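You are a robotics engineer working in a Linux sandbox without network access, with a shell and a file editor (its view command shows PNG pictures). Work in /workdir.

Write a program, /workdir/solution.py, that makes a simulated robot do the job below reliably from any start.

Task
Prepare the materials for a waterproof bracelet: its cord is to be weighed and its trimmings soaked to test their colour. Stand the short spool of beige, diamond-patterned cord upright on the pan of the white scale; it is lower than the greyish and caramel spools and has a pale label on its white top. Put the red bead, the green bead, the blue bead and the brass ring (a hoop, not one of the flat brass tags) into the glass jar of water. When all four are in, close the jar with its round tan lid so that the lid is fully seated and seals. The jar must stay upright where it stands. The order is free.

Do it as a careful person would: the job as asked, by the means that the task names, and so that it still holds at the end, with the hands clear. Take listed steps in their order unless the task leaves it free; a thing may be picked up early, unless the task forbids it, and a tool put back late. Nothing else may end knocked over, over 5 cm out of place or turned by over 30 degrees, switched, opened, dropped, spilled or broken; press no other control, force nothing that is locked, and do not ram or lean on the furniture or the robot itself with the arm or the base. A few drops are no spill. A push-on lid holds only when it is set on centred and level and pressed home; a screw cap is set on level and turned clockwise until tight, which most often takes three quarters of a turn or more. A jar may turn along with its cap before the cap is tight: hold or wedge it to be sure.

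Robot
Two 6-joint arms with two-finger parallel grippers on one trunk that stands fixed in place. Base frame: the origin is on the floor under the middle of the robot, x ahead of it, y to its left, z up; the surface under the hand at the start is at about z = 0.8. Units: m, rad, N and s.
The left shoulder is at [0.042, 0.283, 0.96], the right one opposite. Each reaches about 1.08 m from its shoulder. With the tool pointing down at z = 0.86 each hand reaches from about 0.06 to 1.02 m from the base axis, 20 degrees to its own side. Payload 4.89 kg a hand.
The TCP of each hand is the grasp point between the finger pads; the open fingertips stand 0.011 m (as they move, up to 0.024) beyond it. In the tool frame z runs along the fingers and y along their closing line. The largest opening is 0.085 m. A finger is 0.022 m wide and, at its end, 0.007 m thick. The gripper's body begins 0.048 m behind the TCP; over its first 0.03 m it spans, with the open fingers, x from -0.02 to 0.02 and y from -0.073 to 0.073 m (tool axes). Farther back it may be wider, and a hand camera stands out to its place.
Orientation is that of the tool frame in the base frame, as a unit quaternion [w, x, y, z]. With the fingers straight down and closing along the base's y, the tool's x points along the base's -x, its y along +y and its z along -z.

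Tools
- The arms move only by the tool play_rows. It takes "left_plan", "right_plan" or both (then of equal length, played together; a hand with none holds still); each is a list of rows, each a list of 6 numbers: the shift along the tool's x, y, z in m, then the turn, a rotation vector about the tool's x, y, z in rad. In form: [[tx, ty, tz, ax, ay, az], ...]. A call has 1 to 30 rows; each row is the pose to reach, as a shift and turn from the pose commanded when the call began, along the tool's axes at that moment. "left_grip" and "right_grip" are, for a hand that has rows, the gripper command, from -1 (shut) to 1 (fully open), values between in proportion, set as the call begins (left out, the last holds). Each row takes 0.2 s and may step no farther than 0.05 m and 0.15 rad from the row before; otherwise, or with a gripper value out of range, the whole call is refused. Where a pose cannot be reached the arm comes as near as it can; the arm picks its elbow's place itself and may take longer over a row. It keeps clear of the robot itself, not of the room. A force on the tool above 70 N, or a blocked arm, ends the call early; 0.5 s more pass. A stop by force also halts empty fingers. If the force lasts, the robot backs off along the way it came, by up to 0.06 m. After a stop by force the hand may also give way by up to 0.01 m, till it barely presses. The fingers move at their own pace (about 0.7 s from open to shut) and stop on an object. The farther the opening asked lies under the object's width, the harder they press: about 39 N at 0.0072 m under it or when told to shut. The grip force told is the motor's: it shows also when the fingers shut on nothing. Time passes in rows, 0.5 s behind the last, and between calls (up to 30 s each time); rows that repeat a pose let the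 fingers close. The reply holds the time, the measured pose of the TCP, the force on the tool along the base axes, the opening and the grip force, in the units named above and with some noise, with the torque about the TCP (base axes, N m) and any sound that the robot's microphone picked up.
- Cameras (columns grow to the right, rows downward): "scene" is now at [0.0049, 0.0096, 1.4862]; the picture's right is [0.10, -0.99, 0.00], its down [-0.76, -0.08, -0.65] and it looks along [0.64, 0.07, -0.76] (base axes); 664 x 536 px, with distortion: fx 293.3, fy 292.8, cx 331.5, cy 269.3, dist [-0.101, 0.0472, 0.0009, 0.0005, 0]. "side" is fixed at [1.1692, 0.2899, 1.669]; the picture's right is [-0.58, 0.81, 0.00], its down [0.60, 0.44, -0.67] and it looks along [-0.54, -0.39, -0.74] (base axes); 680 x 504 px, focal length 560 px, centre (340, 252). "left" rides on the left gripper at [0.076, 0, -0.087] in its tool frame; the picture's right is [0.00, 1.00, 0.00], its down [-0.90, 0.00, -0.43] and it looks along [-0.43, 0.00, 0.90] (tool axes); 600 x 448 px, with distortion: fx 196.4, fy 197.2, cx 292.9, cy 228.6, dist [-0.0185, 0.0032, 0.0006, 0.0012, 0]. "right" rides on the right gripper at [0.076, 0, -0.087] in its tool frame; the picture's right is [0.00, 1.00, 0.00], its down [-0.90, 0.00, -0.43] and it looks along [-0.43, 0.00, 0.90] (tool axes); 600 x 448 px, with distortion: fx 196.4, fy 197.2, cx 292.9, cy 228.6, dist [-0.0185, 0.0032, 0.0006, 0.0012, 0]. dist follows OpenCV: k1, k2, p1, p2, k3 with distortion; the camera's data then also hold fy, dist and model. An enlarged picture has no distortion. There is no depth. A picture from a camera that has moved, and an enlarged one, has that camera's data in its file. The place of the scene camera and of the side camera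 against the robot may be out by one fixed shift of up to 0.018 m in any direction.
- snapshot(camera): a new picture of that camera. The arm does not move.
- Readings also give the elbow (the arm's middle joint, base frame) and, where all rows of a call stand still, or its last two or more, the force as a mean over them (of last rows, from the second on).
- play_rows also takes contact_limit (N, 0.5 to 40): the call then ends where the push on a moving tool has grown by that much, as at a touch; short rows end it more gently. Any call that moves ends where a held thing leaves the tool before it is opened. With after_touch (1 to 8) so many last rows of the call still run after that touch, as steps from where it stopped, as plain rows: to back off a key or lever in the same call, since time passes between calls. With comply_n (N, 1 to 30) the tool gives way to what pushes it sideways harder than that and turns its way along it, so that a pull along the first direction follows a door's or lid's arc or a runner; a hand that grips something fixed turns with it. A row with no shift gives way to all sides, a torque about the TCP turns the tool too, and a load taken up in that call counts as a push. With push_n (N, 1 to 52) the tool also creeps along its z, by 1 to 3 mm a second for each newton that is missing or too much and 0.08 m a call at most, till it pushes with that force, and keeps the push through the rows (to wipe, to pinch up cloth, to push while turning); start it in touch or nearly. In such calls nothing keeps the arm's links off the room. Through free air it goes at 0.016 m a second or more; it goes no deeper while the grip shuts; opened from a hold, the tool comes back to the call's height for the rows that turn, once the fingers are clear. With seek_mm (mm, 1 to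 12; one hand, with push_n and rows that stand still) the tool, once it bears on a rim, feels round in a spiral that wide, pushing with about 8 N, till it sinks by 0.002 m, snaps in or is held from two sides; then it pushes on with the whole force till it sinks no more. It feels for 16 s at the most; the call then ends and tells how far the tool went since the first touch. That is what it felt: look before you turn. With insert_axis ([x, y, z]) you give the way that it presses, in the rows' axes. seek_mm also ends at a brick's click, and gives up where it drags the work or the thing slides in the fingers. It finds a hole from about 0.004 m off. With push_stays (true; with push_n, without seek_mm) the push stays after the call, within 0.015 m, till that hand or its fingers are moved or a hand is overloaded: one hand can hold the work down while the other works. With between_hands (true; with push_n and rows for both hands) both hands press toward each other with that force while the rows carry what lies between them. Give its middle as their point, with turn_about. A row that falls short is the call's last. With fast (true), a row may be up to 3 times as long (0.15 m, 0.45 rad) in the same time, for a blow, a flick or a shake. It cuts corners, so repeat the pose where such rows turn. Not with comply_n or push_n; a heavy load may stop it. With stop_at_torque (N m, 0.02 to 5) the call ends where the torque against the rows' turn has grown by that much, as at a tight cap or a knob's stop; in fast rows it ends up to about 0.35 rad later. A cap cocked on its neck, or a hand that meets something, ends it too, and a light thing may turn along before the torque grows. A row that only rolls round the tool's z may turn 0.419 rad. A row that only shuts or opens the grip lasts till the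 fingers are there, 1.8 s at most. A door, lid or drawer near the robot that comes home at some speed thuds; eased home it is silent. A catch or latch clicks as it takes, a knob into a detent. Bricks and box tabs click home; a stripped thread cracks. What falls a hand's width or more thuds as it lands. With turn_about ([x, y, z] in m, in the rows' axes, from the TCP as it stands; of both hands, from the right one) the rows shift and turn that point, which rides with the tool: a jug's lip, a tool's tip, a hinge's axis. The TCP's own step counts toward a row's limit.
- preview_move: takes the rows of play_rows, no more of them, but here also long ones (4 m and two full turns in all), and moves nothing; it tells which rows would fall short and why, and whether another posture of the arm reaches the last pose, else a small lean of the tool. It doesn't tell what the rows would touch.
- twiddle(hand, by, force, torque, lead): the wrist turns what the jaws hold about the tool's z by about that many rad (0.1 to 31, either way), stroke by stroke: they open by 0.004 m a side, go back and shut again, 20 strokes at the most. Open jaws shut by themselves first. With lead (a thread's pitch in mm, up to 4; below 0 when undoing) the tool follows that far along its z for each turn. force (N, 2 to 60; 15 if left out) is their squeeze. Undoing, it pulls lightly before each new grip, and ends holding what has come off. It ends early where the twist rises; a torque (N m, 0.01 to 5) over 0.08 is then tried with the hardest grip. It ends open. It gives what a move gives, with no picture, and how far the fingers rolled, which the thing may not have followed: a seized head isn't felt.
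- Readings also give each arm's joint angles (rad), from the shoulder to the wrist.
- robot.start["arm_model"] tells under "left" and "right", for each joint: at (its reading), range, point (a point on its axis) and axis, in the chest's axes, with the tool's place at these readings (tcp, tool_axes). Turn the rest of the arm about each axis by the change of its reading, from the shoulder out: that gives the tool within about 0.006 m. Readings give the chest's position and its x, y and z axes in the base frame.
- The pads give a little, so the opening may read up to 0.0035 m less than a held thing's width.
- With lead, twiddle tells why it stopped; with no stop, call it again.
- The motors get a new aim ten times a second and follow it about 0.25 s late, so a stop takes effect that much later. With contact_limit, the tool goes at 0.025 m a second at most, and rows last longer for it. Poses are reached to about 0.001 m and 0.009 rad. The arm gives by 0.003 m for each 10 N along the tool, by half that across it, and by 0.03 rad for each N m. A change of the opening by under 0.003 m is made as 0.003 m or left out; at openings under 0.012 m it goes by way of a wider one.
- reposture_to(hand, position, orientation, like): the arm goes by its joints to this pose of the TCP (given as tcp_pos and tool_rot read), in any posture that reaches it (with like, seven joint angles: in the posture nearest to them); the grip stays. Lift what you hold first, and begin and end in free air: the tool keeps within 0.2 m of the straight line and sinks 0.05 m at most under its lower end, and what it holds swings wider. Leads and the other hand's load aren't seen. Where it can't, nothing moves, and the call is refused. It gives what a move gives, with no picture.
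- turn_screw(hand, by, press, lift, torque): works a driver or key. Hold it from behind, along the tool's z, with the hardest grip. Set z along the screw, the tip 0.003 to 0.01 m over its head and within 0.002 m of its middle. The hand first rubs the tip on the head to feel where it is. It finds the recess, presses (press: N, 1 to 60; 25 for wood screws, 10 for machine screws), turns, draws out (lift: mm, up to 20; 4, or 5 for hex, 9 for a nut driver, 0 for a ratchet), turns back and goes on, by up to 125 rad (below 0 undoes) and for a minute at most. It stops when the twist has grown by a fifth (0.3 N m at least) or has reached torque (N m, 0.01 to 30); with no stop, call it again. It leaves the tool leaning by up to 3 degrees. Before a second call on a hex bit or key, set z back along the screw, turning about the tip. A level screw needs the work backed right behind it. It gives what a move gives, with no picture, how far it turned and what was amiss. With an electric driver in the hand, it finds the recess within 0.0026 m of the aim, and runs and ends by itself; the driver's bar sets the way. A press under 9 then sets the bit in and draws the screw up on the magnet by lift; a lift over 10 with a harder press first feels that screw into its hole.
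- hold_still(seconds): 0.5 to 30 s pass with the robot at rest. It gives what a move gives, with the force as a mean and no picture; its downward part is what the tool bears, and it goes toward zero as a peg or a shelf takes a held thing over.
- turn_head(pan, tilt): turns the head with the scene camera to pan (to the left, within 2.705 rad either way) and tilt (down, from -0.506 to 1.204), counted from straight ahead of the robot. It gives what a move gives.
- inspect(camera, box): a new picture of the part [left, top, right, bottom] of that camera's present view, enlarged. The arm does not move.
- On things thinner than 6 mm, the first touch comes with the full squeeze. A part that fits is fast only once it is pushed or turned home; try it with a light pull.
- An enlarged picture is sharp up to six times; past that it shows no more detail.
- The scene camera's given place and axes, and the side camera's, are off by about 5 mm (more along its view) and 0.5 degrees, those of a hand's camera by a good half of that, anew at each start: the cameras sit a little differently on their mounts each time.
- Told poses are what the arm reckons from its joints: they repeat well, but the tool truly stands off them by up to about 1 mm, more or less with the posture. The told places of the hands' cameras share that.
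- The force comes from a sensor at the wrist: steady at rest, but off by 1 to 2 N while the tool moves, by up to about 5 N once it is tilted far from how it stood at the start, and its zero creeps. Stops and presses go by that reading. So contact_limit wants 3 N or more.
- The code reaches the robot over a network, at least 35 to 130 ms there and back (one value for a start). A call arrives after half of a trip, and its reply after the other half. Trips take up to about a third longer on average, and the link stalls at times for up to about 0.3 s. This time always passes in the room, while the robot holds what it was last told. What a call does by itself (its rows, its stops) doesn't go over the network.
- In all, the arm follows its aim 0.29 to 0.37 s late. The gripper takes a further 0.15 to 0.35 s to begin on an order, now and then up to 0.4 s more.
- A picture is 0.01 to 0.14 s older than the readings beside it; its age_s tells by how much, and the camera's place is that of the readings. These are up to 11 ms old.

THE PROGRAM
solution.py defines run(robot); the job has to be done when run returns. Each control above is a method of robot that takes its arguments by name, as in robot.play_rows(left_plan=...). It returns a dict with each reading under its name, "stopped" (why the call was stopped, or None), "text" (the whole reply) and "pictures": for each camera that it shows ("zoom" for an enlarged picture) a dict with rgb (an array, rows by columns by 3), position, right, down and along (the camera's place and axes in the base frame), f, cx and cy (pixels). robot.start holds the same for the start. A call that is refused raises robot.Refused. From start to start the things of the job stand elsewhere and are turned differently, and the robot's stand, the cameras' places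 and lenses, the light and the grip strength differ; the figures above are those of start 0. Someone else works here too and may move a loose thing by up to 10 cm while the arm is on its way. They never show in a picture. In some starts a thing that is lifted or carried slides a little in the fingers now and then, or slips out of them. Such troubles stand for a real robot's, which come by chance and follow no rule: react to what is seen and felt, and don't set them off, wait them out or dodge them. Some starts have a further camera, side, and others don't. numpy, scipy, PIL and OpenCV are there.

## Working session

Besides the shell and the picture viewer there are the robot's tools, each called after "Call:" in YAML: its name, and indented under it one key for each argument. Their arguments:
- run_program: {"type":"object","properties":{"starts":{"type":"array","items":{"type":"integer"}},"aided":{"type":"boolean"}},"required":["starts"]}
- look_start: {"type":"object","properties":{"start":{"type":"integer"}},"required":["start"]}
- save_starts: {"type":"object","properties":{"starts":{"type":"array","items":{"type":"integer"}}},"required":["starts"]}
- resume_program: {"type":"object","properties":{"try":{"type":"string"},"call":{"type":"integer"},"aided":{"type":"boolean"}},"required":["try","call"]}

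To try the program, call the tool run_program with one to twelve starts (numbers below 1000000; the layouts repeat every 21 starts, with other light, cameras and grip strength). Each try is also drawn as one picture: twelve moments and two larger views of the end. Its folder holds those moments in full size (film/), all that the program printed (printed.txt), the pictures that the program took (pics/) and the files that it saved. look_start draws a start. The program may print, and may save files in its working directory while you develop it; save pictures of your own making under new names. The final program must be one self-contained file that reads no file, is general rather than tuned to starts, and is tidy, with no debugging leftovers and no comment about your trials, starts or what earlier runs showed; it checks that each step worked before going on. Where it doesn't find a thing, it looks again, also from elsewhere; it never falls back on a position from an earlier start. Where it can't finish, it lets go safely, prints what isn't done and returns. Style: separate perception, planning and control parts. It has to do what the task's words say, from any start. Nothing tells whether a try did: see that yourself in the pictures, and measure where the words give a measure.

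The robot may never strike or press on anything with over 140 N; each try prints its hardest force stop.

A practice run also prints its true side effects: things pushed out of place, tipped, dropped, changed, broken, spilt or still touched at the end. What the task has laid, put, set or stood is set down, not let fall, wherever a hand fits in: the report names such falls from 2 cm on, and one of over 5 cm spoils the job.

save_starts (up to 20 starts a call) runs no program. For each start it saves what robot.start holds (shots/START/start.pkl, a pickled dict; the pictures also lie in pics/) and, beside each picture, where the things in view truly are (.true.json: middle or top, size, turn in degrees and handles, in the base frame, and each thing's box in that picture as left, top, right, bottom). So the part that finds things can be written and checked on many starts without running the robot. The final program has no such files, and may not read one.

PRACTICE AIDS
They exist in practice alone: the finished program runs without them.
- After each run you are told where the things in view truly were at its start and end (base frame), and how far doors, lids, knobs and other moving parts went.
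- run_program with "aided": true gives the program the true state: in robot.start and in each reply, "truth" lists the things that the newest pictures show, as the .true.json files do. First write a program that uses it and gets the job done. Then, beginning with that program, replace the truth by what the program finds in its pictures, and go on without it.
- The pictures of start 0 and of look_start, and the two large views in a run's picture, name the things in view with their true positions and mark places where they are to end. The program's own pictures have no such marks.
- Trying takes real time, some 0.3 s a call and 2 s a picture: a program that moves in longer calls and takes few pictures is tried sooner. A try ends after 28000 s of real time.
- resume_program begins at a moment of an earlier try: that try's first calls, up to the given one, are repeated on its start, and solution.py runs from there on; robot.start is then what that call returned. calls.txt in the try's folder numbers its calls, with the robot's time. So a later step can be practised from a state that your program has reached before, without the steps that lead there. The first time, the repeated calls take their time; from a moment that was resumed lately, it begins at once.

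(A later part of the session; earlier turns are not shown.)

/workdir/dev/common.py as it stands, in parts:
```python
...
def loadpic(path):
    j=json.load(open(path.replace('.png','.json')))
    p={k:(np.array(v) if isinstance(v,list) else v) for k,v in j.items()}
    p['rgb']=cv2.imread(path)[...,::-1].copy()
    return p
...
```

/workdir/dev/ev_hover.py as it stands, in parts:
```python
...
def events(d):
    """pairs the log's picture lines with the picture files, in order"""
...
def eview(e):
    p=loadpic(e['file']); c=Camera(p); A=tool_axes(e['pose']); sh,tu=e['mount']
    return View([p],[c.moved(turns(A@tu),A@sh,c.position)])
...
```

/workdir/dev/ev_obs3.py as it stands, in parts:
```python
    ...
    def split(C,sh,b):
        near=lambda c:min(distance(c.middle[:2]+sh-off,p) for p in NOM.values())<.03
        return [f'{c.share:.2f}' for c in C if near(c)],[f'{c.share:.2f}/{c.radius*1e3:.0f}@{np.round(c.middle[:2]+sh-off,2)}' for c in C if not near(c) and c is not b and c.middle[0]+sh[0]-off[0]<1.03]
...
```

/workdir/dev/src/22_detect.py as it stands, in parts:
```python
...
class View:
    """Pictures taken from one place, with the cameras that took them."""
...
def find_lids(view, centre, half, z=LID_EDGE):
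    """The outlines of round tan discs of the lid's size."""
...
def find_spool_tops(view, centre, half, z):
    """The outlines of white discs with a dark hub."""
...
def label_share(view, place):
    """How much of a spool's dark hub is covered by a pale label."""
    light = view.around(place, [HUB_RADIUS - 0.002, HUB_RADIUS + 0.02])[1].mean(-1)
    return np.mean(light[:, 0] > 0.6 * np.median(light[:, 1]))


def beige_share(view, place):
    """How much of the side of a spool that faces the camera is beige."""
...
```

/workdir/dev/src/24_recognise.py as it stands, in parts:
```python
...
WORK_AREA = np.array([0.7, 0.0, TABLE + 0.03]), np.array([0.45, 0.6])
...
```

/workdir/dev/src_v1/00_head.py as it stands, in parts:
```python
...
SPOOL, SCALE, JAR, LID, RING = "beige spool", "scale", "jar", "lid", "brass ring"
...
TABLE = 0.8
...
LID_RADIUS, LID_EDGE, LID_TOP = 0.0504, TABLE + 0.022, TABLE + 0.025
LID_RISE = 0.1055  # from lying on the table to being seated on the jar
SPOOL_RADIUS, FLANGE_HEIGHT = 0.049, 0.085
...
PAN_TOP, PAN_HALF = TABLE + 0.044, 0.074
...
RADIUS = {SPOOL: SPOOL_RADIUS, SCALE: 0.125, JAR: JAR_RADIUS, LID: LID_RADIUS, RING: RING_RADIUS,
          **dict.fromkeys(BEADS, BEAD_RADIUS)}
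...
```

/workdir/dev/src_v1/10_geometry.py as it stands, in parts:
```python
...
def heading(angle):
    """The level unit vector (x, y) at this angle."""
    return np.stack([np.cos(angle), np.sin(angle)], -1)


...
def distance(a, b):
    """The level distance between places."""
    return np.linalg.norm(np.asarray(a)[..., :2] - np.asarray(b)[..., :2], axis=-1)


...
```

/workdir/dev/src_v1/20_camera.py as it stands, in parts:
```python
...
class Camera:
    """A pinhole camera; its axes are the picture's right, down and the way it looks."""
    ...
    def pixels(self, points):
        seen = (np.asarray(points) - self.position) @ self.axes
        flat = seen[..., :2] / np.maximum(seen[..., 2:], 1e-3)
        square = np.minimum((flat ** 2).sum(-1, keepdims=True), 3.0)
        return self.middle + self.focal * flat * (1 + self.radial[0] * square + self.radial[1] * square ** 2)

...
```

```bash
cd /workdir/dev; ls ev_*; ls -t ev_plan* | head -1 | xargs cat | head -60
```

```text
ev_apart.py
ev_err.py
ev_hover.py
ev_mid.py
ev_obs.py
ev_obs2.py
ev_obs3.py
ev_obs4.py
ev_plan.py
ev_plan2.py
ev_plan3.py
ev_plan4.py
ev_scene.py
from ev_plan import *
for s in range(21):
    arms,P,fix,yaw=world(s); J=P[JAR]; h=min(HANDS,key=lambda h:distance(J,arms[h].base))
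    print(s,J[:2],''.join('.' if plan_nudge(arms[h],np.zeros(6),J+np.r_[.003*heading(a),0],J) is not None else 'X' for a in ROLLS), [plan_look(arms[g],np.zeros(6),J)[4:].round(1).tolist() for g in HANDS])
```

```bash
cd /workdir/runs; grep -B12 -A3 "^!! soak" 024_start115/log.txt | cut -c1-260; echo; grep -B6 "^!! weigh" 024_start117/log.txt 024_start124/log.txt| cut -c1-260 | sed 's/^024_start//'
```

```text
      #105 t=196.3 play  r5:[0.345,-0.1568,0.8466,0.002,0.0,0.0] F[1.0,0.4,0.0] w0.0423 
      #106 t=197.2 play  r1:[0.3447,-0.1568,0.8473,0.002,0.0,0.0] F[0.3,0.1,-0.5] w0.0423 
      #107 t=199.1 play contact_limit=3.00 r6:[0.3449,-0.1567,0.8284,0.002,0.0,0.0] F[0.5,0.3,0.3] w0.0423 
      #108 t=200.8 play contact_limit=3.00 r6:[0.3443,-0.1565,0.8223,0.002,0.0,0.0] F[0.8,-0.1,1.0] w0.0423 stopped in row 6 (right hand): the force on the tool changed by as much as was asked; the commanded pose now lies on the row's line, as far along as t
      #109 t=203.2 play right_grip=-0.52 r5:[0.3444,-0.1567,0.8238,0.002,-0.0,0.002] F[-0.7,-0.6,4.3] w0.0296 
   plan_release([0.3444, -0.1567, 0.8238, 0.002, -0.0, 0.002], [0.5275, 0.1601, 0.8], 0.0354) -> [0.5275, 0.1601, 0.9022, 0.0, 0.0, 0.0]
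      #110 t=208.2 play  r21:[0.5282,0.1592,0.9704,0.002,0.004,0.004] F[0.4,-0.6,-0.2] w0.0296 
      #111 picture right
   confirm_jar(right) -> None
      #112 t=209.8 play  r4:[0.5275,0.16,0.949,-0.008,0.004,0.002] F[0.3,0.4,0.2] w0.0296 
      #113 t=210.7 play  r1:[0.5277,0.1601,0.9489,0.002,-0.006,-0.006] F[0.7,-0.2,0.1] w0.0296 
      #114 t=213.4 play contact_limit=4.00 r12:[0.5273,0.1601,0.9045,0.002,-0.006,-0.006] F[-0.8,-0.1,-0.2] w0.0204 stopped in row 11 (right hand): the held thing left the tool; the commanded pose is now the measured one
!! soak: the hand stopped short in the jar's mouth
      #115 t=218.4 play  r21:[0.4912,-0.395,1.1249,0.002,-0.002,0.004] F[0.1,0.7,-0.5] w0.0204 
      #116 t=220.5 play  r7:[0.4799,-0.5802,1.1705,0.002,-0.004,-0.0] F[0.1,0.7,-0.7] w0.0204 
      #117 t=224.5 play  l16:[0.6035,0.1598,0.99,0.0,-0.002,0.002] F[-0.2,0.0,0.1] w0.0517 

117/log.txt-      #54 t=105.6 play  l21:[0.9342,0.3089,0.9956,-2.1663,0.7286,0.1154] F[-0.3,2.0,0.1] w0.0851 
117/log.txt-      #55 t=107.7 play  l7:[0.9375,0.3035,0.9906,-2.7162,0.7613,0.198] F[-0.4,2.0,-0.4] w0.0851 
117/log.txt-      #56 t=110.0 play left_grip=0.22 l5:[0.9375,0.3035,0.9905,-2.7162,0.7613,0.198] F[-0.7,1.9,-0.6] w0.0524 
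117/log.txt-      #57 t=111.5 play  l4:[0.8828,0.2898,1.0221,-2.7221,0.7658,0.2008] F[-0.3,1.5,-0.6] w0.0524 
117/log.txt-      #58 picture left
117/log.txt-   spot(beige spool, left, [0.9557, 0.2763, 0.844], 0.0300) -> (View, ([0.9491, 0.2688, 0.844], 0.3917))
117/log.txt:!! weigh_spool: the beige spool is no longer where it was
--
117/log.txt-      #75 t=150.6 play  l21:[0.9295,0.2825,0.9909,-1.9896,0.4566,0.6269] F[-0.2,1.7,-0.9] w0.0524 
117/log.txt-      #76 t=151.8 play  l2:[0.9295,0.2825,0.9906,-2.0232,0.4636,0.6363] F[-0.3,1.4,-0.6] w0.0524 
117/log.txt-      #77 t=153.5 play left_grip=0.22 l5:[0.9295,0.2825,0.9906,-2.0232,0.4636,0.6363] F[-0.2,1.6,-0.8] w0.0524 
117/log.txt-      #78 t=155.0 play  l4:[0.8954,0.2369,1.0223,-2.031,0.4567,0.6384] F[-0.3,1.8,-1.1] w0.0524 
117/log.txt-      #79 picture left
117/log.txt-   spot(beige spool, left, [0.9601, 0.2729, 0.844], 0.0300) -> (View, ([0.9708, 0.2591, 0.8], -0.3222))
117/log.txt:!! weigh_spool: the beige spool is no longer where it was
--
124/log.txt-      #57 t=108.4 play  r21:[0.8456,0.065,1.0041,-1.6586,0.2698,0.5724] F[-2.4,-1.7,-0.1] w0.0853 
124/log.txt-      #58 t=109.9 play  r4:[0.885,0.1327,0.9868,-1.829,0.2981,0.6367] F[-1.9,-1.6,0.5] w0.0853 
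124/log.txt-      #59 t=112.0 play right_grip=0.22 r5:[0.885,0.1326,0.9868,-1.829,0.2981,0.6367] F[-1.4,-1.6,0.5] w0.0521 
124/log.txt-      #60 t=113.5 play  r4:[0.8627,0.0856,1.0278,-1.8311,0.3068,0.6405] F[-1.4,-1.0,-0.2] w0.0524 
124/log.txt-      #61 picture right
124/log.txt-   spot(beige spool, right, [0.9174, 0.1282, 0.844], 0.0300) -> (View, ([0.9208, 0.1089, 0.8], -0.3463))
124/log.txt:!! weigh_spool: the beige spool is no longer where it was
```

```bash
cd /workdir; grep -h "spot(beige" runs/024_start117/log.txt runs/024_start124/log.txt | cut -c1-150; cat dev/ev_hover.py | head -40; cat dev/ev_plan.py | head -40
```

```text
   spot(beige spool, left, [0.9815, 0.2823, 0.8], 0.1200) -> (View, ([0.9646, 0.282, 0.844], 0.5140))
   spot(beige spool, left, [0.9646, 0.282, 0.844], 0.0300) -> (View, ([0.9598, 0.2778, 0.844], 0.4199))
   spot(beige spool, left, [0.9598, 0.2778, 0.844], 0.1200) -> (View, ([0.9595, 0.2868, 0.844], -0.4951))
   spot(beige spool, left, [0.9595, 0.2868, 0.844], 0.0300) -> (View, ([0.9557, 0.2763, 0.844], 0.3731))
   spot(beige spool, left, [0.9557, 0.2763, 0.844], 0.0300) -> (View, ([0.9491, 0.2688, 0.844], 0.3917))
   spot(beige spool, left, [0.9557, 0.2763, 0.844], 0.1200) -> (View, ([0.9467, 0.2607, 0.844], -0.4529))
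   spot(beige spool, left, [0.9467, 0.2607, 0.844], 0.0300) -> (View, ([0.9519, 0.2488, 0.844], -0.2598))
   spot(beige spool, left, [0.9519, 0.2488, 0.844], 0.1200) -> (View, ([0.959, 0.2665, 0.844], -0.3677))
   spot(beige spool, left, [0.959, 0.2665, 0.844], 0.0300) -> (View, ([0.9601, 0.2729, 0.844], 0.0166))
   spot(beige spool, left, [0.9601, 0.2729, 0.844], 0.0300) -> (View, ([0.9708, 0.2591, 0.8], -0.3222))
   spot(beige spool, left, [0.9601, 0.2729, 0.844], 0.1200) -> (View, ([0.9707, 0.2589, 0.8], -0.3266))
   spot(beige spool, left, [0.9707, 0.2589, 0.8], 0.0300) -> (View, ([0.9711, 0.259, 0.8], -0.3134))
   spot(beige spool, left, [0.9711, 0.259, 0.8], 0.1200) -> (View, ([0.9711, 0.2589, 0.8], -0.3366))
   spot(beige spool, left, [0.9711, 0.2589, 0.8], 0.0300) -> (View, ([0.971, 0.2588, 0.8], -0.3249))
   spot(beige spool, left, [0.971, 0.2588, 0.8], 0.0300) -> (View, ([0.9714, 0.2587, 0.8], -0.3246))
   spot(beige spool, right, [0.9299, -0.1765, 0.844], 0.1200) -> (View, ([0.9332, -0.1758, 0.844], 0.1808))
   spot(beige spool, right, [0.9332, -0.1758, 0.844], 0.0300) -> (View, ([0.9331, -0.1754, 0.844], 0.1843))
   spot(beige spool, right, [0.9331, -0.1754, 0.844], 0.1200) -> (View, ([0.9335, -0.1753, 0.844], 0.1935))
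   spot(beige spool, right, [0.9335, -0.1753, 0.844], 0.0300) -> (View, ([0.933, -0.1756, 0.844], 0.1823))
   spot(beige spool, left, [0.9357, 0.1242, 0.8], 0.1200) -> (View, ([0.9164, 0.1305, 0.844], -0.3297))
   spot(beige spool, left, [0.9164, 0.1305, 0.844], 0.0300) -> (View, ([0.9292, 0.1294, 0.844], -0.1789))
   spot(beige spool, left, [0.9292, 0.1294, 0.844], 0.1200) -> (View, ([0.9207, 0.1272, 0.844], 0.2836))
   spot(beige spool, left, [0.9207, 0.1272, 0.844], 0.0300) -> (View, ([0.9174, 0.1282, 0.844], 0.2200))
   spot(beige spool, right, [0.9174, 0.1282, 0.844], 0.0300) -> (View, ([0.9208, 0.1089, 0.8], -0.3463))
   spot(beige spool, left, [0.9174, 0.1282, 0.844], 0.1200) -> (View, ([0.9214, 0.1088, 0.8], -0.3170))
   spot(beige spool, left, [0.9214, 0.1088, 0.8], 0.0300) -> (View, ([0.9214, 0.109, 0.8], -0.3165))
   spot(beige spool, left, [0.9214, 0.109, 0.8], 0.1200) -> (View, ([0.9213, 0.1091, 0.8], -0.3024))
   spot(beige spool, left, [0.9213, 0.1091, 0.8], 0.0300) -> (View, ([0.9213, 0.1091, 0.8], -0.3172))
   spot(beige spool, right, [0.9213, 0.1091, 0.8], 0.0300) -> (View, ([0.9211, 0.1084, 0.8], -0.3398))
   spot(beige spool, right, [0.8805, -0.3255, 0.844], 0.1200) -> (View, ([0.8798, -0.3278, 0.844], -0.2652))
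   spot(beige spool, right, [0.8798, -0.3278, 0.844], 0.0300) -> (View, ([0.8801, -0.3275, 0.844], -0.3009))
   spot(beige spool, right, [0.8801, -0.3275, 0.844], 0.1200) -> (View, ([0.8799, -0.3279, 0.844], -0.3122))
   spot(beige spool, right, [0.8799, -0.3279, 0.844], 0.0300) -> (View, ([0.8801, -0.3277, 0.844], -0.3084))
import sys,glob,re,json
sys.path.insert(0,'/workdir/dev')
from common import loadpic
exec(''.join(open(f).read() for f in sorted(glob.glob('/workdir/dev/src/[0-4]*.py'))))
def events(d):
    """pairs the log's picture lines with the picture files, in order"""
    L=open(d+'/log.txt').read().split('\n'); F=[f for f in sorted(glob.glob(d+'/pics/*.png'),key=lambda f:int(f.split('/')[-1].split('_')[0])) if '/000_' not in f]
    k=0; pose={}; mounts={h:(np.zeros(3),np.zeros(3)) for h in HANDS}; last=None
    for i,l in enumerate(L):
        for h,p in re.findall(r' ([lr])\d+:(\[[^\]]*\])',l): pose[{'l':'left','r':'right'}[h]]=np.array(json.loads(p))
        m=re.search(r'fit_mount.*-> \((\[.*?\]), (\[.*?\])',l)
        if m: mounts[last]=(np.array(json.loads(m[1])),np.array(json.loads(m[2])))
        m=re.search(r'picture (\w+)',l)
        if m:
            f=F[k]; k+=1; last=m[1]
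            s=re.search(r'spot\((.*?), (\w+), (\[.*?\]), ([\d.]+)\) -> (.*)',L[i+1])
            if s: yield dict(file=f,name=s[1],hand=s[2],foot=np.array(json.loads(s[3])),margin=float(s[4]),result=s[5],pose=pose.get(last),mount=mounts[last])
def eview(e):
    p=loadpic(e['file']); c=Camera(p); A=tool_axes(e['pose']); sh,tu=e['mount']
    return View([p],[c.moved(turns(A@tu),A@sh,c.position)])
if __name__=='__main__':
  for d in sorted(glob.glob('/workdir/runs/017_*')):
    for e in events(d):
        if e['name']==JAR and e['pose'][2]<0.975:
            v=eview(e); r=round_edge(v,at_height(e['foot'],WATER_LEVEL),WATER_RADIUS,0.005,lambda c:-np.log(c[...,0]))
            print(e['file'][-30:],e['result'][:40],((r.middle-e['foot'])[:2]*1000).round(1),round(r.radius,4),round(r.share,2))
from data import *
rng=np.random.default_rng(0)
def world(s):
    d,T=load(s)
    g=lambda n:np.array(T[n].get('centre',T[n].get('top')))
    pan=g('scale pan'); off=pan[:2]-[.878,-.325]
    sp=[(.778,.168,.047,.92),(.797,.313,.055,.92),(.993,.216,.052,.92),(1.065,.048,.051,.92),(1.115,.157,.05,.92),(.9,.34,.06,.92)]
    sc=[(.845+x,-.325+y,.058,.846) for x in(-.075,0,.075) for y in(-.043,.043)]
    fix=[(x+off[0],y+off[1],r,t) for x,y,r,t in sp+sc]
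    P={n:at_height(g(n),.8) for n in(SP,JAR,RING,'red bead','green bead','blue bead')}
    P['lid']=np.r_[pan[:2]+[-.278,.095],.8]; P['pan']=pan
    return {h:Arm(h,d) for h in HANDS},P,fix,np.radians(T[SP]['yaw'])
def jitter(p,r,obs):
    for _ in range(1000):
        q=p+np.r_[heading(rng.uniform(0,7))*rng.uniform(.03,.1),0]
        if all(distance(q,o[:2])>r+o[2]+.01 for o in obs): return q
    return p
if __name__=='__main__':
  for s in range(21):
    arms,P,fix,yaw=world(s); jar=(*P[JAR][:2],.05,.914); lid=(*P['lid'][:2],.05,.825)
    goals=[P['pan']]+[P['pan']+np.r_[.015*heading(bearing(a.base-P['pan'])),0] for a in arms.values()]
    t=time.time(); c=plan_carry(arms,P[SP],yaw,goals,fix+[jar,lid]); t=time.time()-t
    o=f'{s:2d} '+('NONE' if c is None else f"{c.hand[0]} tilt {np.hypot(*c.grip[4:]):.2f} az {np.degrees(c.angles[[0,-1]]).round()} zmax {c.route[:,2].max():.3f} bend {c.route[20,:2].round(2)} off {distance(c.route[-1],P['pan']):.3f}")+f' {t:.1f}s'
    t=time.time()
    try: cr,ro,w=plan_cradle(arms,P['lid'],P[JAR],fix); o+=f' | lid {cr} {np.degrees(w[[0,-1]]).round()}'
    except Trouble as e: o+=' | lid NONE'
    o+=f' {time.time()-t:.1f}s |'
    for n in(RING,'red bead','green bead','blue bead'):
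        h=min(HANDS,key=lambda h:distance(P[n],arms[h].base)); w=.0294 if n==RING else .02
        try:
            p=plan_pick(arms[h],np.zeros(6),P[n],w+.013,fix+[jar,lid],[]); r=plan_release(arms[h],p,P[JAR],w+.006,fix)
            o+=f' {h[0]}{np.hypot(*p[4:]):.1f}/{np.hypot(*r[4:]):.1f}@{(JAR_RIM-place_of([0,0,finger_reach(w+.006)],r)[2])*1e3:.0f}'
        except Trouble as e: o+=f' {e}'
    print(o)
```

```bash
cd /workdir/dev; cat > ev_sp.py <<'E'
from ev_hover import *
import pickle
tiles=[]
for d in ('024_start117','024_start124'):
    for e in list(events('/workdir/runs/'+d))[:40]:
        if e['name']==SPOOL and len(tiles)<(3 if '117' in d else 6):
            v=eview(e); half=RADIUS[SPOOL]+e['margin']
            print(d,e['file'][-14:],v.position.round(3))
            img=loadpic(e['file'])['rgb'].copy()
            for fl,col in((TABLE,(0,255,0)),(PAN_TOP,(255,0,0))):
                for t in find_spool_tops(v,e['foot'],half,fl+FLANGE_HEIGHT):
                    print('   ',t.middle.round(4),'r',round(t.radius,4),'share',round(t.share,2),'label',round(label_share(v,t.middle),2),'beige',round(beige_share(v,t.middle),2))
                    ring=t.middle+np.c_[t.radius*heading(np.linspace(0,6.3,80)),np.zeros(80)]
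                    cv2.polylines(img,[v.cameras[0].pixels(ring).astype(np.int32)],True,col,1)
            tiles.append(cv2.resize(img,(420,320)))
cv2.imwrite('/tmp/a.png',np.vstack([np.hstack(tiles[:3]),np.hstack(tiles[3:6])])[...,::-1])
E
python3 ev_sp.py
```

```text
024_start117 s/054_zoom.png [0.965 0.358 1.104]
    [0.9704 0.2571 0.885 ] r 0.049 share 1.0 label 0.55 beige 0.12
    [0.8063 0.3084 0.885 ] r 0.0524 share 0.85 label 0.0 beige 0.0
    [0.9883 0.3763 0.885 ] r 0.0486 share 0.26 label 0.71 beige 0.02
    [1.102  0.2111 0.929 ] r 0.0461 share 0.65 label 0.04 beige 0.11
    [0.8377 0.3257 0.929 ] r 0.0415 share 0.44 label 0.52 beige 0.0
    [0.9646 0.282  0.929 ] r 0.0457 share 0.47 label 0.81 beige 0.03
    [1.1493 0.3098 0.929 ] r 0.0442 share 0.81 label 0.0 beige 0.0
024_start117 s/057_zoom.png [0.949 0.36  1.149]
    [0.9702 0.2576 0.885 ] r 0.049 share 1.0 label 0.55 beige 0.04
    [1.0424 0.3558 0.885 ] r 0.0434 share 0.54 label 0.57 beige 0.31
    [0.9587 0.2768 0.929 ] r 0.0486 share 0.42 label 0.72 beige 0.29
    [1.0436 0.355  0.929 ] r 0.0392 share 0.92 label 1.0 beige 0.05
024_start117 s/062_zoom.png [0.908 0.337 1.148]
    [1.0589 0.3687 0.885 ] r 0.0536 share 0.72 label 0.0 beige 0.0
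    [0.9703 0.2575 0.885 ] r 0.0492 share 0.98 label 0.58 beige 0.0
    [1.0336 0.3634 0.929 ] r 0.0446 share 0.83 label 0.0 beige 0.0
    [1.1003 0.2072 0.929 ] r 0.0468 share 0.62 label 0.02 beige 0.12
    [0.9594 0.2869 0.929 ] r 0.0476 share 0.49 label 0.78 beige 0.16
024_start124 s/059_zoom.png [0.935 0.2   1.109]
    [0.9214 0.1092 0.885 ] r 0.0491 share 1.0 label 0.55 beige 0.0
    [1.0555 0.0614 0.929 ] r 0.0463 share 0.69 label 0.0 beige 0.12
    [0.9164 0.1306 0.929 ] r 0.0475 share 0.45 label 0.74 beige 0.0
    [1.0967 0.1558 0.929 ] r 0.0427 share 0.59 label 0.53 beige 0.05
    [0.9157 0.2219 0.929 ] r 0.0466 share 0.46 label 0.84 beige 0.11
024_start124 s/061_zoom.png [0.918 0.208 1.152]
    [0.9215 0.1091 0.885 ] r 0.049 share 1.0 label 0.54 beige 0.0
    [0.9291 0.1294 0.929 ] r 0.0484 share 0.38 label 0.76 beige 0.11
024_start124 s/066_zoom.png [0.892 0.198 1.153]
    [0.9213 0.1092 0.885 ] r 0.0492 share 0.99 label 0.57 beige 0.0
    [1.006  0.2195 0.885 ] r 0.0533 share 0.78 label 0.0 beige 0.0
    [0.7647 0.1642 0.885 ] r 0.0512 share 0.69 label 0.33 beige 0.0
    [1.0548 0.0591 0.929 ] r 0.0472 share 0.77 label 0.0 beige 0.12
    [0.9873 0.2159 0.929 ] r 0.0445 share 0.85 label 0.0 beige 0.0
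    [0.9205 0.1273 0.929 ] r 0.046 share 0.44 label 0.99 beige 0.09
    [1.1014 0.1589 0.929 ] r 0.0466 share 0.61 label 0.28 beige 0.0
```

View /tmp/a.png

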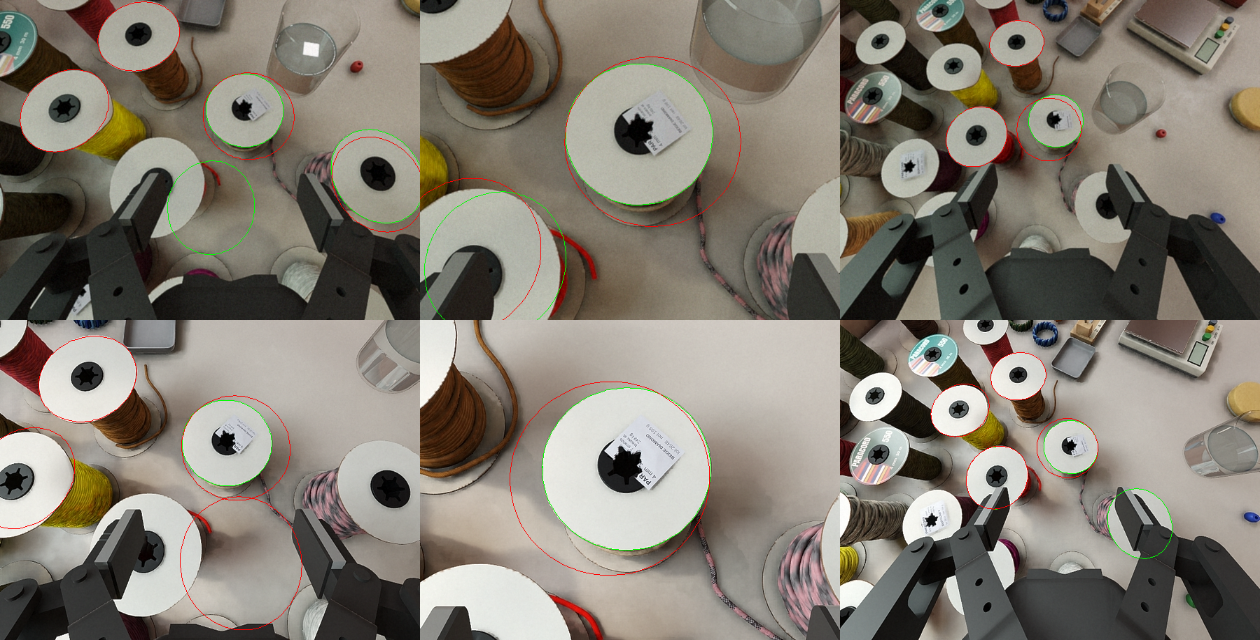

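```bash
cd /workdir/dev; cat > ev_sp2.py <<'E'
from ev_hover import *
import multiprocessing as mp
def one(d):
    out=[]
    ev=list(events(d))
    for e in ev:
        if e['name'] in(SPOOL,LID):
            v=eview(e); half=RADIUS[e['name']]+e['margin']
            if e['name']==SPOOL:
                c=[(fl,t) for fl in(TABLE,PAN_TOP) for t in find_spool_tops(v,e['foot'],half,fl+FLANGE_HEIGHT) if abs(t.radius-SPOOL_RADIUS)<.0035 and label_share(v,t.middle)>.3]
            else:
                c=[(fl,t) for fl in(TABLE,TABLE+LID_RISE) for t in find_lids(v,e['foot'],half,fl+LID_EDGE-TABLE) if abs(t.radius-LID_RADIUS)<.004]
            c=sorted([(round(t.share,2),fl,round(float(distance(t.middle,e['foot'])),3),round(float(t.radius),4)) for fl,t in c],reverse=True)
            out.append((e['name'],e['file'][19:],e['margin'],[tuple(map(float,x)) for x in c]))
    return out
if __name__=='__main__':
    R=sum(mp.Pool(2).map(one,sorted(glob.glob('/workdir/runs/02[14]_*'))),[])
    for n in (SPOOL,LID):
        r=[x for x in R if x[0]==n]; print(n,len(r),'best',np.sort([x[3][0][0] for x in r if x[3]])[:12],'none',sum(not x[3] for x in r))
        print(' others',np.sort([y[0] for x in r for y in x[3][1:]])[::-1][:20])
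        for x in r:
            if x[3] and (x[3][0][0]<.7 or any(y[0]>.6 for y in x[3][1:])): print('   ',x)
E
python3 ev_sp2.py; sed -n 1,40p ev_scene.py
```

```text
beige spool 226 best [0.52 0.7  0.79 0.8  0.82 0.82 0.83 0.84 0.84 0.84 0.85 0.86] none 1
 others [0.77 0.69 0.67 0.67 0.65 0.64 0.62 0.6  0.56 0.55 0.54 0.53 0.53 0.52
 0.52 0.52 0.52 0.52 0.52 0.52]
    ('beige spool', 'tart109/pics/050_zoom.png', 0.12, [(0.98, 0.8, 0.013, 0.049), (0.77, 0.8440000000000001, 0.131, 0.0456), (0.36, 0.8440000000000001, 0.027, 0.0491)])
    ('beige spool', 'tart110/pics/064_zoom.png', 0.12, [(0.88, 0.8, 0.001, 0.0502), (0.67, 0.8440000000000001, 0.126, 0.0468), (0.37, 0.8, 0.161, 0.0516), (0.31, 0.8440000000000001, 0.02, 0.0468)])
    ('beige spool', 'tart112/pics/272_zoom.png', 0.12, [(0.86, 0.8440000000000001, 0.0, 0.0487), (0.62, 0.8, 0.158, 0.0465), (0.46, 0.8, 0.02, 0.0476), (0.22, 0.8440000000000001, 0.123, 0.0499)])
    ('beige spool', 'tart115/pics/087_zoom.png', 0.12, [(0.99, 0.8, 0.023, 0.049), (0.64, 0.8, 0.172, 0.0466)])
    ('beige spool', 'tart122/pics/090_zoom.png', 0.12, [(0.88, 0.8440000000000001, 0.002, 0.0485), (0.67, 0.8, 0.154, 0.046), (0.28, 0.8, 0.01, 0.049)])
    ('beige spool', 'tart122/pics/266_zoom.png', 0.12, [(0.87, 0.8440000000000001, 0.0, 0.0486), (0.65, 0.8, 0.158, 0.0461), (0.32, 0.8, 0.015, 0.0479)])
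    ('beige spool', 'tart123/pics/095_zoom.png', 0.12, [(0.52, 0.8440000000000001, 0.084, 0.0457), (0.46, 0.8, 0.137, 0.0475), (0.44, 0.8, 0.199, 0.0469)])
    ('beige spool', 'tart124/pics/066_zoom.png', 0.12, [(0.99, 0.8, 0.022, 0.0492), (0.69, 0.8, 0.168, 0.0512), (0.44, 0.8440000000000001, 0.009, 0.046)])
lid 209 best [0.81 0.87 0.88 0.88 0.88 0.89 0.89 0.9  0.91 0.91 0.91 0.92] none 0
 others []
from data import *
for d in RUNS:
    M=shots(d); m=M[4]; v=view(M[1:5]); c,h=np.array([0.7,0]),(0.45,0.6)
    t0=time.time(); out=[]
    for col in('red','green','blue'): out.append(f"{col[0]}{errs(find_beads(v,col,c,h),tp(m,col+' bead'))}")
    out.append(f"o{errs(find_rings(v,c,h),tp(m,RING))}")
    out.append(f"lid{errs(find_lids(v,c,h),tp(m,'lid'))}")
    out.append(f"jar{errs(find_jars(v,c,h),tp(m,JAR),2)}")
    S=find_scales(v,c,h); out.append(f"sc{errs([s[0] for s in S],tp(m,'scale pan'))}{[int(np.degrees(s[1])) for s in S]}")
    S=find_spool_tops(v,c,h,0.887); out.append(f"sp{len(S)}{errs(sorted(S,key=lambda p:distance(p,tp(m,SP))),tp(m,SP),1)}")
    print(d.split('start')[1],' '.join(out).replace(', ',','),f'{time.time()-t0:.1f}s')
```

```bash
cd /workdir/dev; cat > ev_sp3.py <<'E'
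from ev_hover import *
import multiprocessing as mp
def one(d):
    F=[f for f in sorted(glob.glob(d+'/pics/*.png'),key=lambda f:int(f.split('/')[-1].split('_')[0])) if '/000_' not in f][:4]
    P=[loadpic(f) for f in F]; v=View(P,[Camera(p) for p in P])
    true=[e for e in events(d) if e['name']==SPOOL and ', 0.8]' in e['result']]
    t0=np.array(json.loads(re.search(r'\[.*?\]',true[0]['result'])[0]))
    c=[(fl,t) for fl in(TABLE,PAN_TOP) for t in find_spool_tops(v,*WORK_AREA,fl+FLANGE_HEIGHT) if abs(t.radius-SPOOL_RADIUS)<.0035 and label_share(v,t.middle)>.3]
    c.sort(key=lambda x:-beige_share(v,x[1].middle))
    return d[-3:]+' '+' '.join(f"{'*' if distance(t.middle,t0)<.1 else ''}[{fl:.2f} s{t.share:.2f} r{t.radius*1e3:.0f} d{distance(t.middle,t0):.2f} b{beige_share(v,t.middle):.2f}]" for fl,t in c[:3])
if __name__=='__main__':
    print('\n'.join(mp.Pool(2).map(one,sorted(glob.glob('/workdir/runs/02[14]_*')))))
E
python3 ev_sp3.py; awk '/>> weigh_spool/{c++} c>=1 && c<=3' ../runs/024_start123/log.txt | grep -v "picture" | cut -c1-200 | sed -n 12,62p
```

```text
105 *[0.80 s0.61 r50 d0.01 b1.00] *[0.84 s0.65 r47 d0.06 b1.00] [0.84 s0.36 r49 d0.12 b0.04]
106 *[0.80 s0.66 r50 d0.01 b1.00] *[0.84 s0.68 r46 d0.05 b1.00] [0.80 s0.47 r52 d0.25 b0.01]
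107 *[0.80 s0.71 r49 d0.00 b1.00] *[0.84 s0.73 r46 d0.06 b0.99] [0.80 s0.68 r49 d0.13 b0.03]
108 *[0.80 s0.68 r50 d0.01 b0.94] *[0.84 s0.69 r46 d0.06 b0.90] [0.84 s0.65 r46 d0.28 b0.06]
109 *[0.80 s0.72 r50 d0.01 b1.00] *[0.84 s0.75 r46 d0.06 b1.00] [0.84 s0.58 r47 d0.19 b0.01]
110 *[0.80 s0.84 r50 d0.03 b1.00] *[0.84 s0.88 r46 d0.04 b1.00] [0.80 s0.49 r52 d0.31 b0.00]
111 *[0.80 s0.80 r49 d0.01 b1.00] *[0.84 s0.88 r46 d0.06 b1.00] [0.84 s0.57 r48 d0.29 b0.01]
112 *[0.80 s0.83 r51 d0.02 b1.00] *[0.84 s0.82 r47 d0.05 b1.00] [0.80 s0.71 r49 d0.32 b0.00]
113 *[0.80 s0.42 r49 d0.03 b1.00] [0.84 s0.57 r49 d0.24 b0.01] [0.80 s0.53 r49 d0.29 b0.00]
114 *[0.80 s0.74 r49 d0.01 b1.00] *[0.84 s0.76 r46 d0.07 b1.00] [0.84 s0.53 r46 d0.27 b0.47]
115 *[0.80 s0.75 r51 d0.02 b1.00] *[0.84 s0.80 r47 d0.04 b1.00] [0.84 s0.67 r48 d0.28 b0.01]
116 *[0.80 s0.73 r51 d0.02 b1.00] *[0.84 s0.75 r47 d0.05 b1.00] [0.80 s0.40 r46 d0.78 b0.03]
117 *[0.80 s0.62 r49 d0.03 b1.00] *[0.84 s0.70 r46 d0.06 b1.00] [0.84 s0.50 r48 d0.24 b0.02]
118 *[0.80 s0.76 r50 d0.02 b1.00] *[0.84 s0.78 r47 d0.05 b0.99] [0.84 s0.41 r50 d0.15 b0.03]
119 *[0.80 s0.75 r50 d0.02 b1.00] *[0.84 s0.76 r46 d0.05 b1.00] [0.80 s0.53 r52 d0.30 b0.01]
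120 *[0.80 s0.64 r50 d0.00 b1.00] *[0.84 s0.66 r46 d0.06 b1.00] [0.84 s0.58 r46 d0.28 b0.14]
121 *[0.80 s0.65 r51 d0.03 b1.00] *[0.84 s0.69 r47 d0.04 b1.00] [0.84 s0.45 r50 d0.28 b0.01]
122 *[0.80 s0.56 r50 d0.02 b1.00] *[0.84 s0.65 r46 d0.05 b1.00] [0.84 s0.49 r49 d0.13 b0.10]
123 *[0.80 s0.57 r50 d0.02 b1.00] *[0.84 s0.61 r46 d0.05 b1.00] [0.80 s0.50 r48 d0.29 b0.00]
124 *[0.80 s0.70 r50 d0.02 b1.00] *[0.84 s0.76 r46 d0.05 b0.99] [0.80 s0.47 r52 d0.26 b0.00]
125 *[0.80 s0.76 r50 d0.01 b1.00] *[0.84 s0.73 r46 d0.06 b1.00] [0.80 s0.52 r48 d0.28 b0.00]
   spot(beige spool, right, [0.8814, 0.0177, 0.8], 0.0300) -> (View, ([0.8796, 0.0159, 0.8], 0.2362))
      #62 t=116.4 play  r4:[0.8488,0.0236,0.9228,-1.8461,0.3069,0.637] F[1.4,-0.5,-2.7] w0.0524 
      #63 t=117.5 play  r2:[0.8497,0.0224,0.9147,-1.8431,0.3158,0.6346] F[0.4,-0.3,-2.2] w0.052 
      #64 t=118.4 play  r1:[0.849,0.0237,0.9147,-1.8431,0.3158,0.6346] F[1.1,-0.7,-2.8] w0.0524 
      #65 t=120.5 play contact_limit=3.00 r7:[0.849,0.0237,0.903,-1.8431,0.3158,0.6346] F[1.1,-0.5,-1.9] w0.052 
      #66 t=121.3 play  r1:[0.85,0.0226,0.903,-1.855,0.3121,0.6321] F[0.8,0.0,-2.4] w0.0524 
      #67 t=122.2 play  r1:[0.8489,0.0237,0.9028,-1.8431,0.3142,0.6335] F[0.9,-0.2,-2.7] w0.0524 
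      #68 t=124.5 play right_grip=-0.30 r5:[0.8489,0.0232,0.9047,-1.8418,0.3229,0.6355] F[-0.2,-0.5,0.3] w0.042 
      #69 t=126.8 play  r8:[0.8491,0.0235,0.9321,-1.8431,0.313,0.6351] F[1.0,-0.1,-4.2] w0.042 
      #70 t=130.5 play  r21:[0.8211,-0.1917,0.9332,-1.8431,0.3158,0.6346] F[1.0,0.0,-2.4] w0.0304 stopped in row 16 (right hand): the held thing left the tool; the commanded pose is now the measured o
      #71 t=132.6 play right_grip=0.22 r5:[0.8213,-0.192,0.9331,-1.8431,0.3158,0.6346] F[1.1,0.3,-2.3] w0.0524 
      #72 t=134.3 play  r5:[0.8208,-0.1917,0.9625,-1.8431,0.3142,0.6335] F[0.9,-0.2,-3.2] w0.0524 
!! weigh_spool: stopped in row 16 (right hand): the held thing left the tool; the commanded pose is now the measured one
>> spool_is_on_pan()
      #73 t=139.2 play  r21:[0.5307,-0.522,1.1425,-0.2753,0.0485,0.1024] F[0.2,-0.2,-0.9] w0.0524 
      #74 t=140.8 play  r5:[0.4795,-0.5807,1.169,-0.004,0.002,0.006] F[0.9,-0.2,-0.9] w0.0524 
      #75 t=145.7 play  l21:[0.8953,0.0982,0.9912,1.3944,-0.1191,-0.6909] F[2.1,2.6,0.0] w0.0853 
   spot(beige spool, left, [0.8814, 0.0177, 0.8], 0.1200) -> (View, ([0.9286, -0.0516, 0.844], 0.0496))
      #77 t=150.8 play  l21:[0.4803,0.5796,1.1714,-0.002,-0.006,0.0] F[-0.2,0.0,0.4] w0.0853 
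      #78 t=155.9 play  r21:[0.9178,-0.1359,1.0321,-1.5678,-0.0068,0.6927] F[0.7,-1.3,-3.1] w0.0524 
      #79 t=156.7 play  r1:[0.9267,-0.1327,1.0327,-1.5708,-0.0014,0.694] F[0.7,-0.4,-3.1] w0.0524 
   spot(beige spool, right, [0.9286, -0.0516, 0.844], 0.0300) -> (View, None)
      #81 t=161.7 play  r21:[0.4808,-0.5823,1.1682,0.006,0.006,0.006] F[0.7,0.1,-0.2] w0.0524 
      #82 t=162.6 play  r1:[0.4811,-0.5822,1.168,0.006,0.004,0.004] F[0.6,0.1,-0.4] w0.0524 
      #87 t=169.0 play  r21:[0.894,-0.257,0.9883,-1.3974,-0.1267,0.6904] F[1.1,-0.5,-2.6] w0.0524 
   spot(beige spool, right, [0.8792, -0.1745, 0.8], 0.1200) -> (View, ([0.8713, -0.1952, 0.844], -0.0036))
      #89 t=170.9 play  r5:[0.8854,-0.2766,1.0342,-1.3944,-0.116,0.6885] F[0.6,-0.5,-2.3] w0.0524 
   spot(beige spool, right, [0.8713, -0.1952, 0.844], 0.0300) -> (View, ([0.866, -0.1879, 0.844], -0.1749))
      #91 t=173.8 play  r10:[0.8425,-0.4515,1.0347,-1.3995,-0.0041,-0.0018] F[0.0,-0.1,-0.5] w0.0524 
   spot(scale, right, [0.8295, -0.3766, 0.844], 0.1200) -> (View, ([0.8296, -0.3759, 0.844], 0.0007))
   spot(scale, right, [0.8296, -0.3759, 0.844], 0.0300) -> (View, ([0.8296, -0.3769, 0.844], -0.0098))
   spool_is_on_pan() -> False
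>> weigh_spool()
      #94 t=176.7 play  r10:[0.8809,-0.269,1.0333,-1.399,-0.1201,0.6879] F[0.8,-0.7,-2.3] w0.0524 
   spot(beige spool, right, [0.866, -0.1879, 0.844], 0.1200) -> (View, ([0.8666, -0.1946, 0.844], -0.0242))
   spot(beige spool, right, [0.8666, -0.1946, 0.844], 0.0300) -> (View, ([0.8653, -0.1896, 0.844], 0.3442))
   plan_carry([0.8653, -0.1896, 0.844], 0.3442) -> (right, [-0.0049, 0.032, 0.1027, -3.0977, 0.7014, -0.0997], <(41, 3)>, <(41,)>)
      #97 t=182.0 play  r21:[0.881,-0.2198,1.0135,0.4007,0.1549,0.1235] F[0.1,-0.9,-2.1] w0.0524 
      #98 t=186.9 play  r21:[0.8812,-0.1649,0.9916,2.3888,0.4576,-0.4942] F[0.0,0.8,-0.1] w0.0524 
      #99 t=188.2 play  r3:[0.8812,-0.1623,0.9906,2.4792,0.4755,-0.5263] F[-1.2,0.2,-0.1] w0.0524 
      #100 t=189.8 play right_grip=0.22 r5:[0.8813,-0.1624,0.9905,2.4792,0.4748,-0.5282] F[-1.1,0.1,0.2] w0.0524 
      #101 t=191.3 play  r4:[0.848,-0.1229,1.0271,2.486,0.4682,-0.5324] F[-0.5,0.9,-0.1] w0.0524 
   spot(beige spool, right, [0.8653, -0.1896, 0.844], 0.0300) -> (View, ([0.8562, -0.1647, 0.8], 0.2246))
!! weigh_spool: the beige spool is no longer where it was
>> spool_is_on_pan()
      #103 t=193.2 play  r5:[0.8015,-0.1368,1.0344,2.4422,0.5355,-0.4494] F[-0.4,1.1,-0.3] w0.0524 
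   spot(beige spool, right, [0.8653, -0.1896, 0.844], 0.1200) -> (View, ([0.8558, -0.1648, 0.8], 0.2447))
      #105 t=195.0 play  r5:[0.7928,-0.1114,0.9896,2.4442,0.5343,-0.4484] F[-0.7,0.6,-0.2] w0.0524 
   spot(beige spool, right, [0.8558, -0.1648, 0.8], 0.0300) -> (View, ([0.8561, -0.1648, 0.8], 0.2231))
   spool_is_on_pan() -> False
>> weigh_spool()
```

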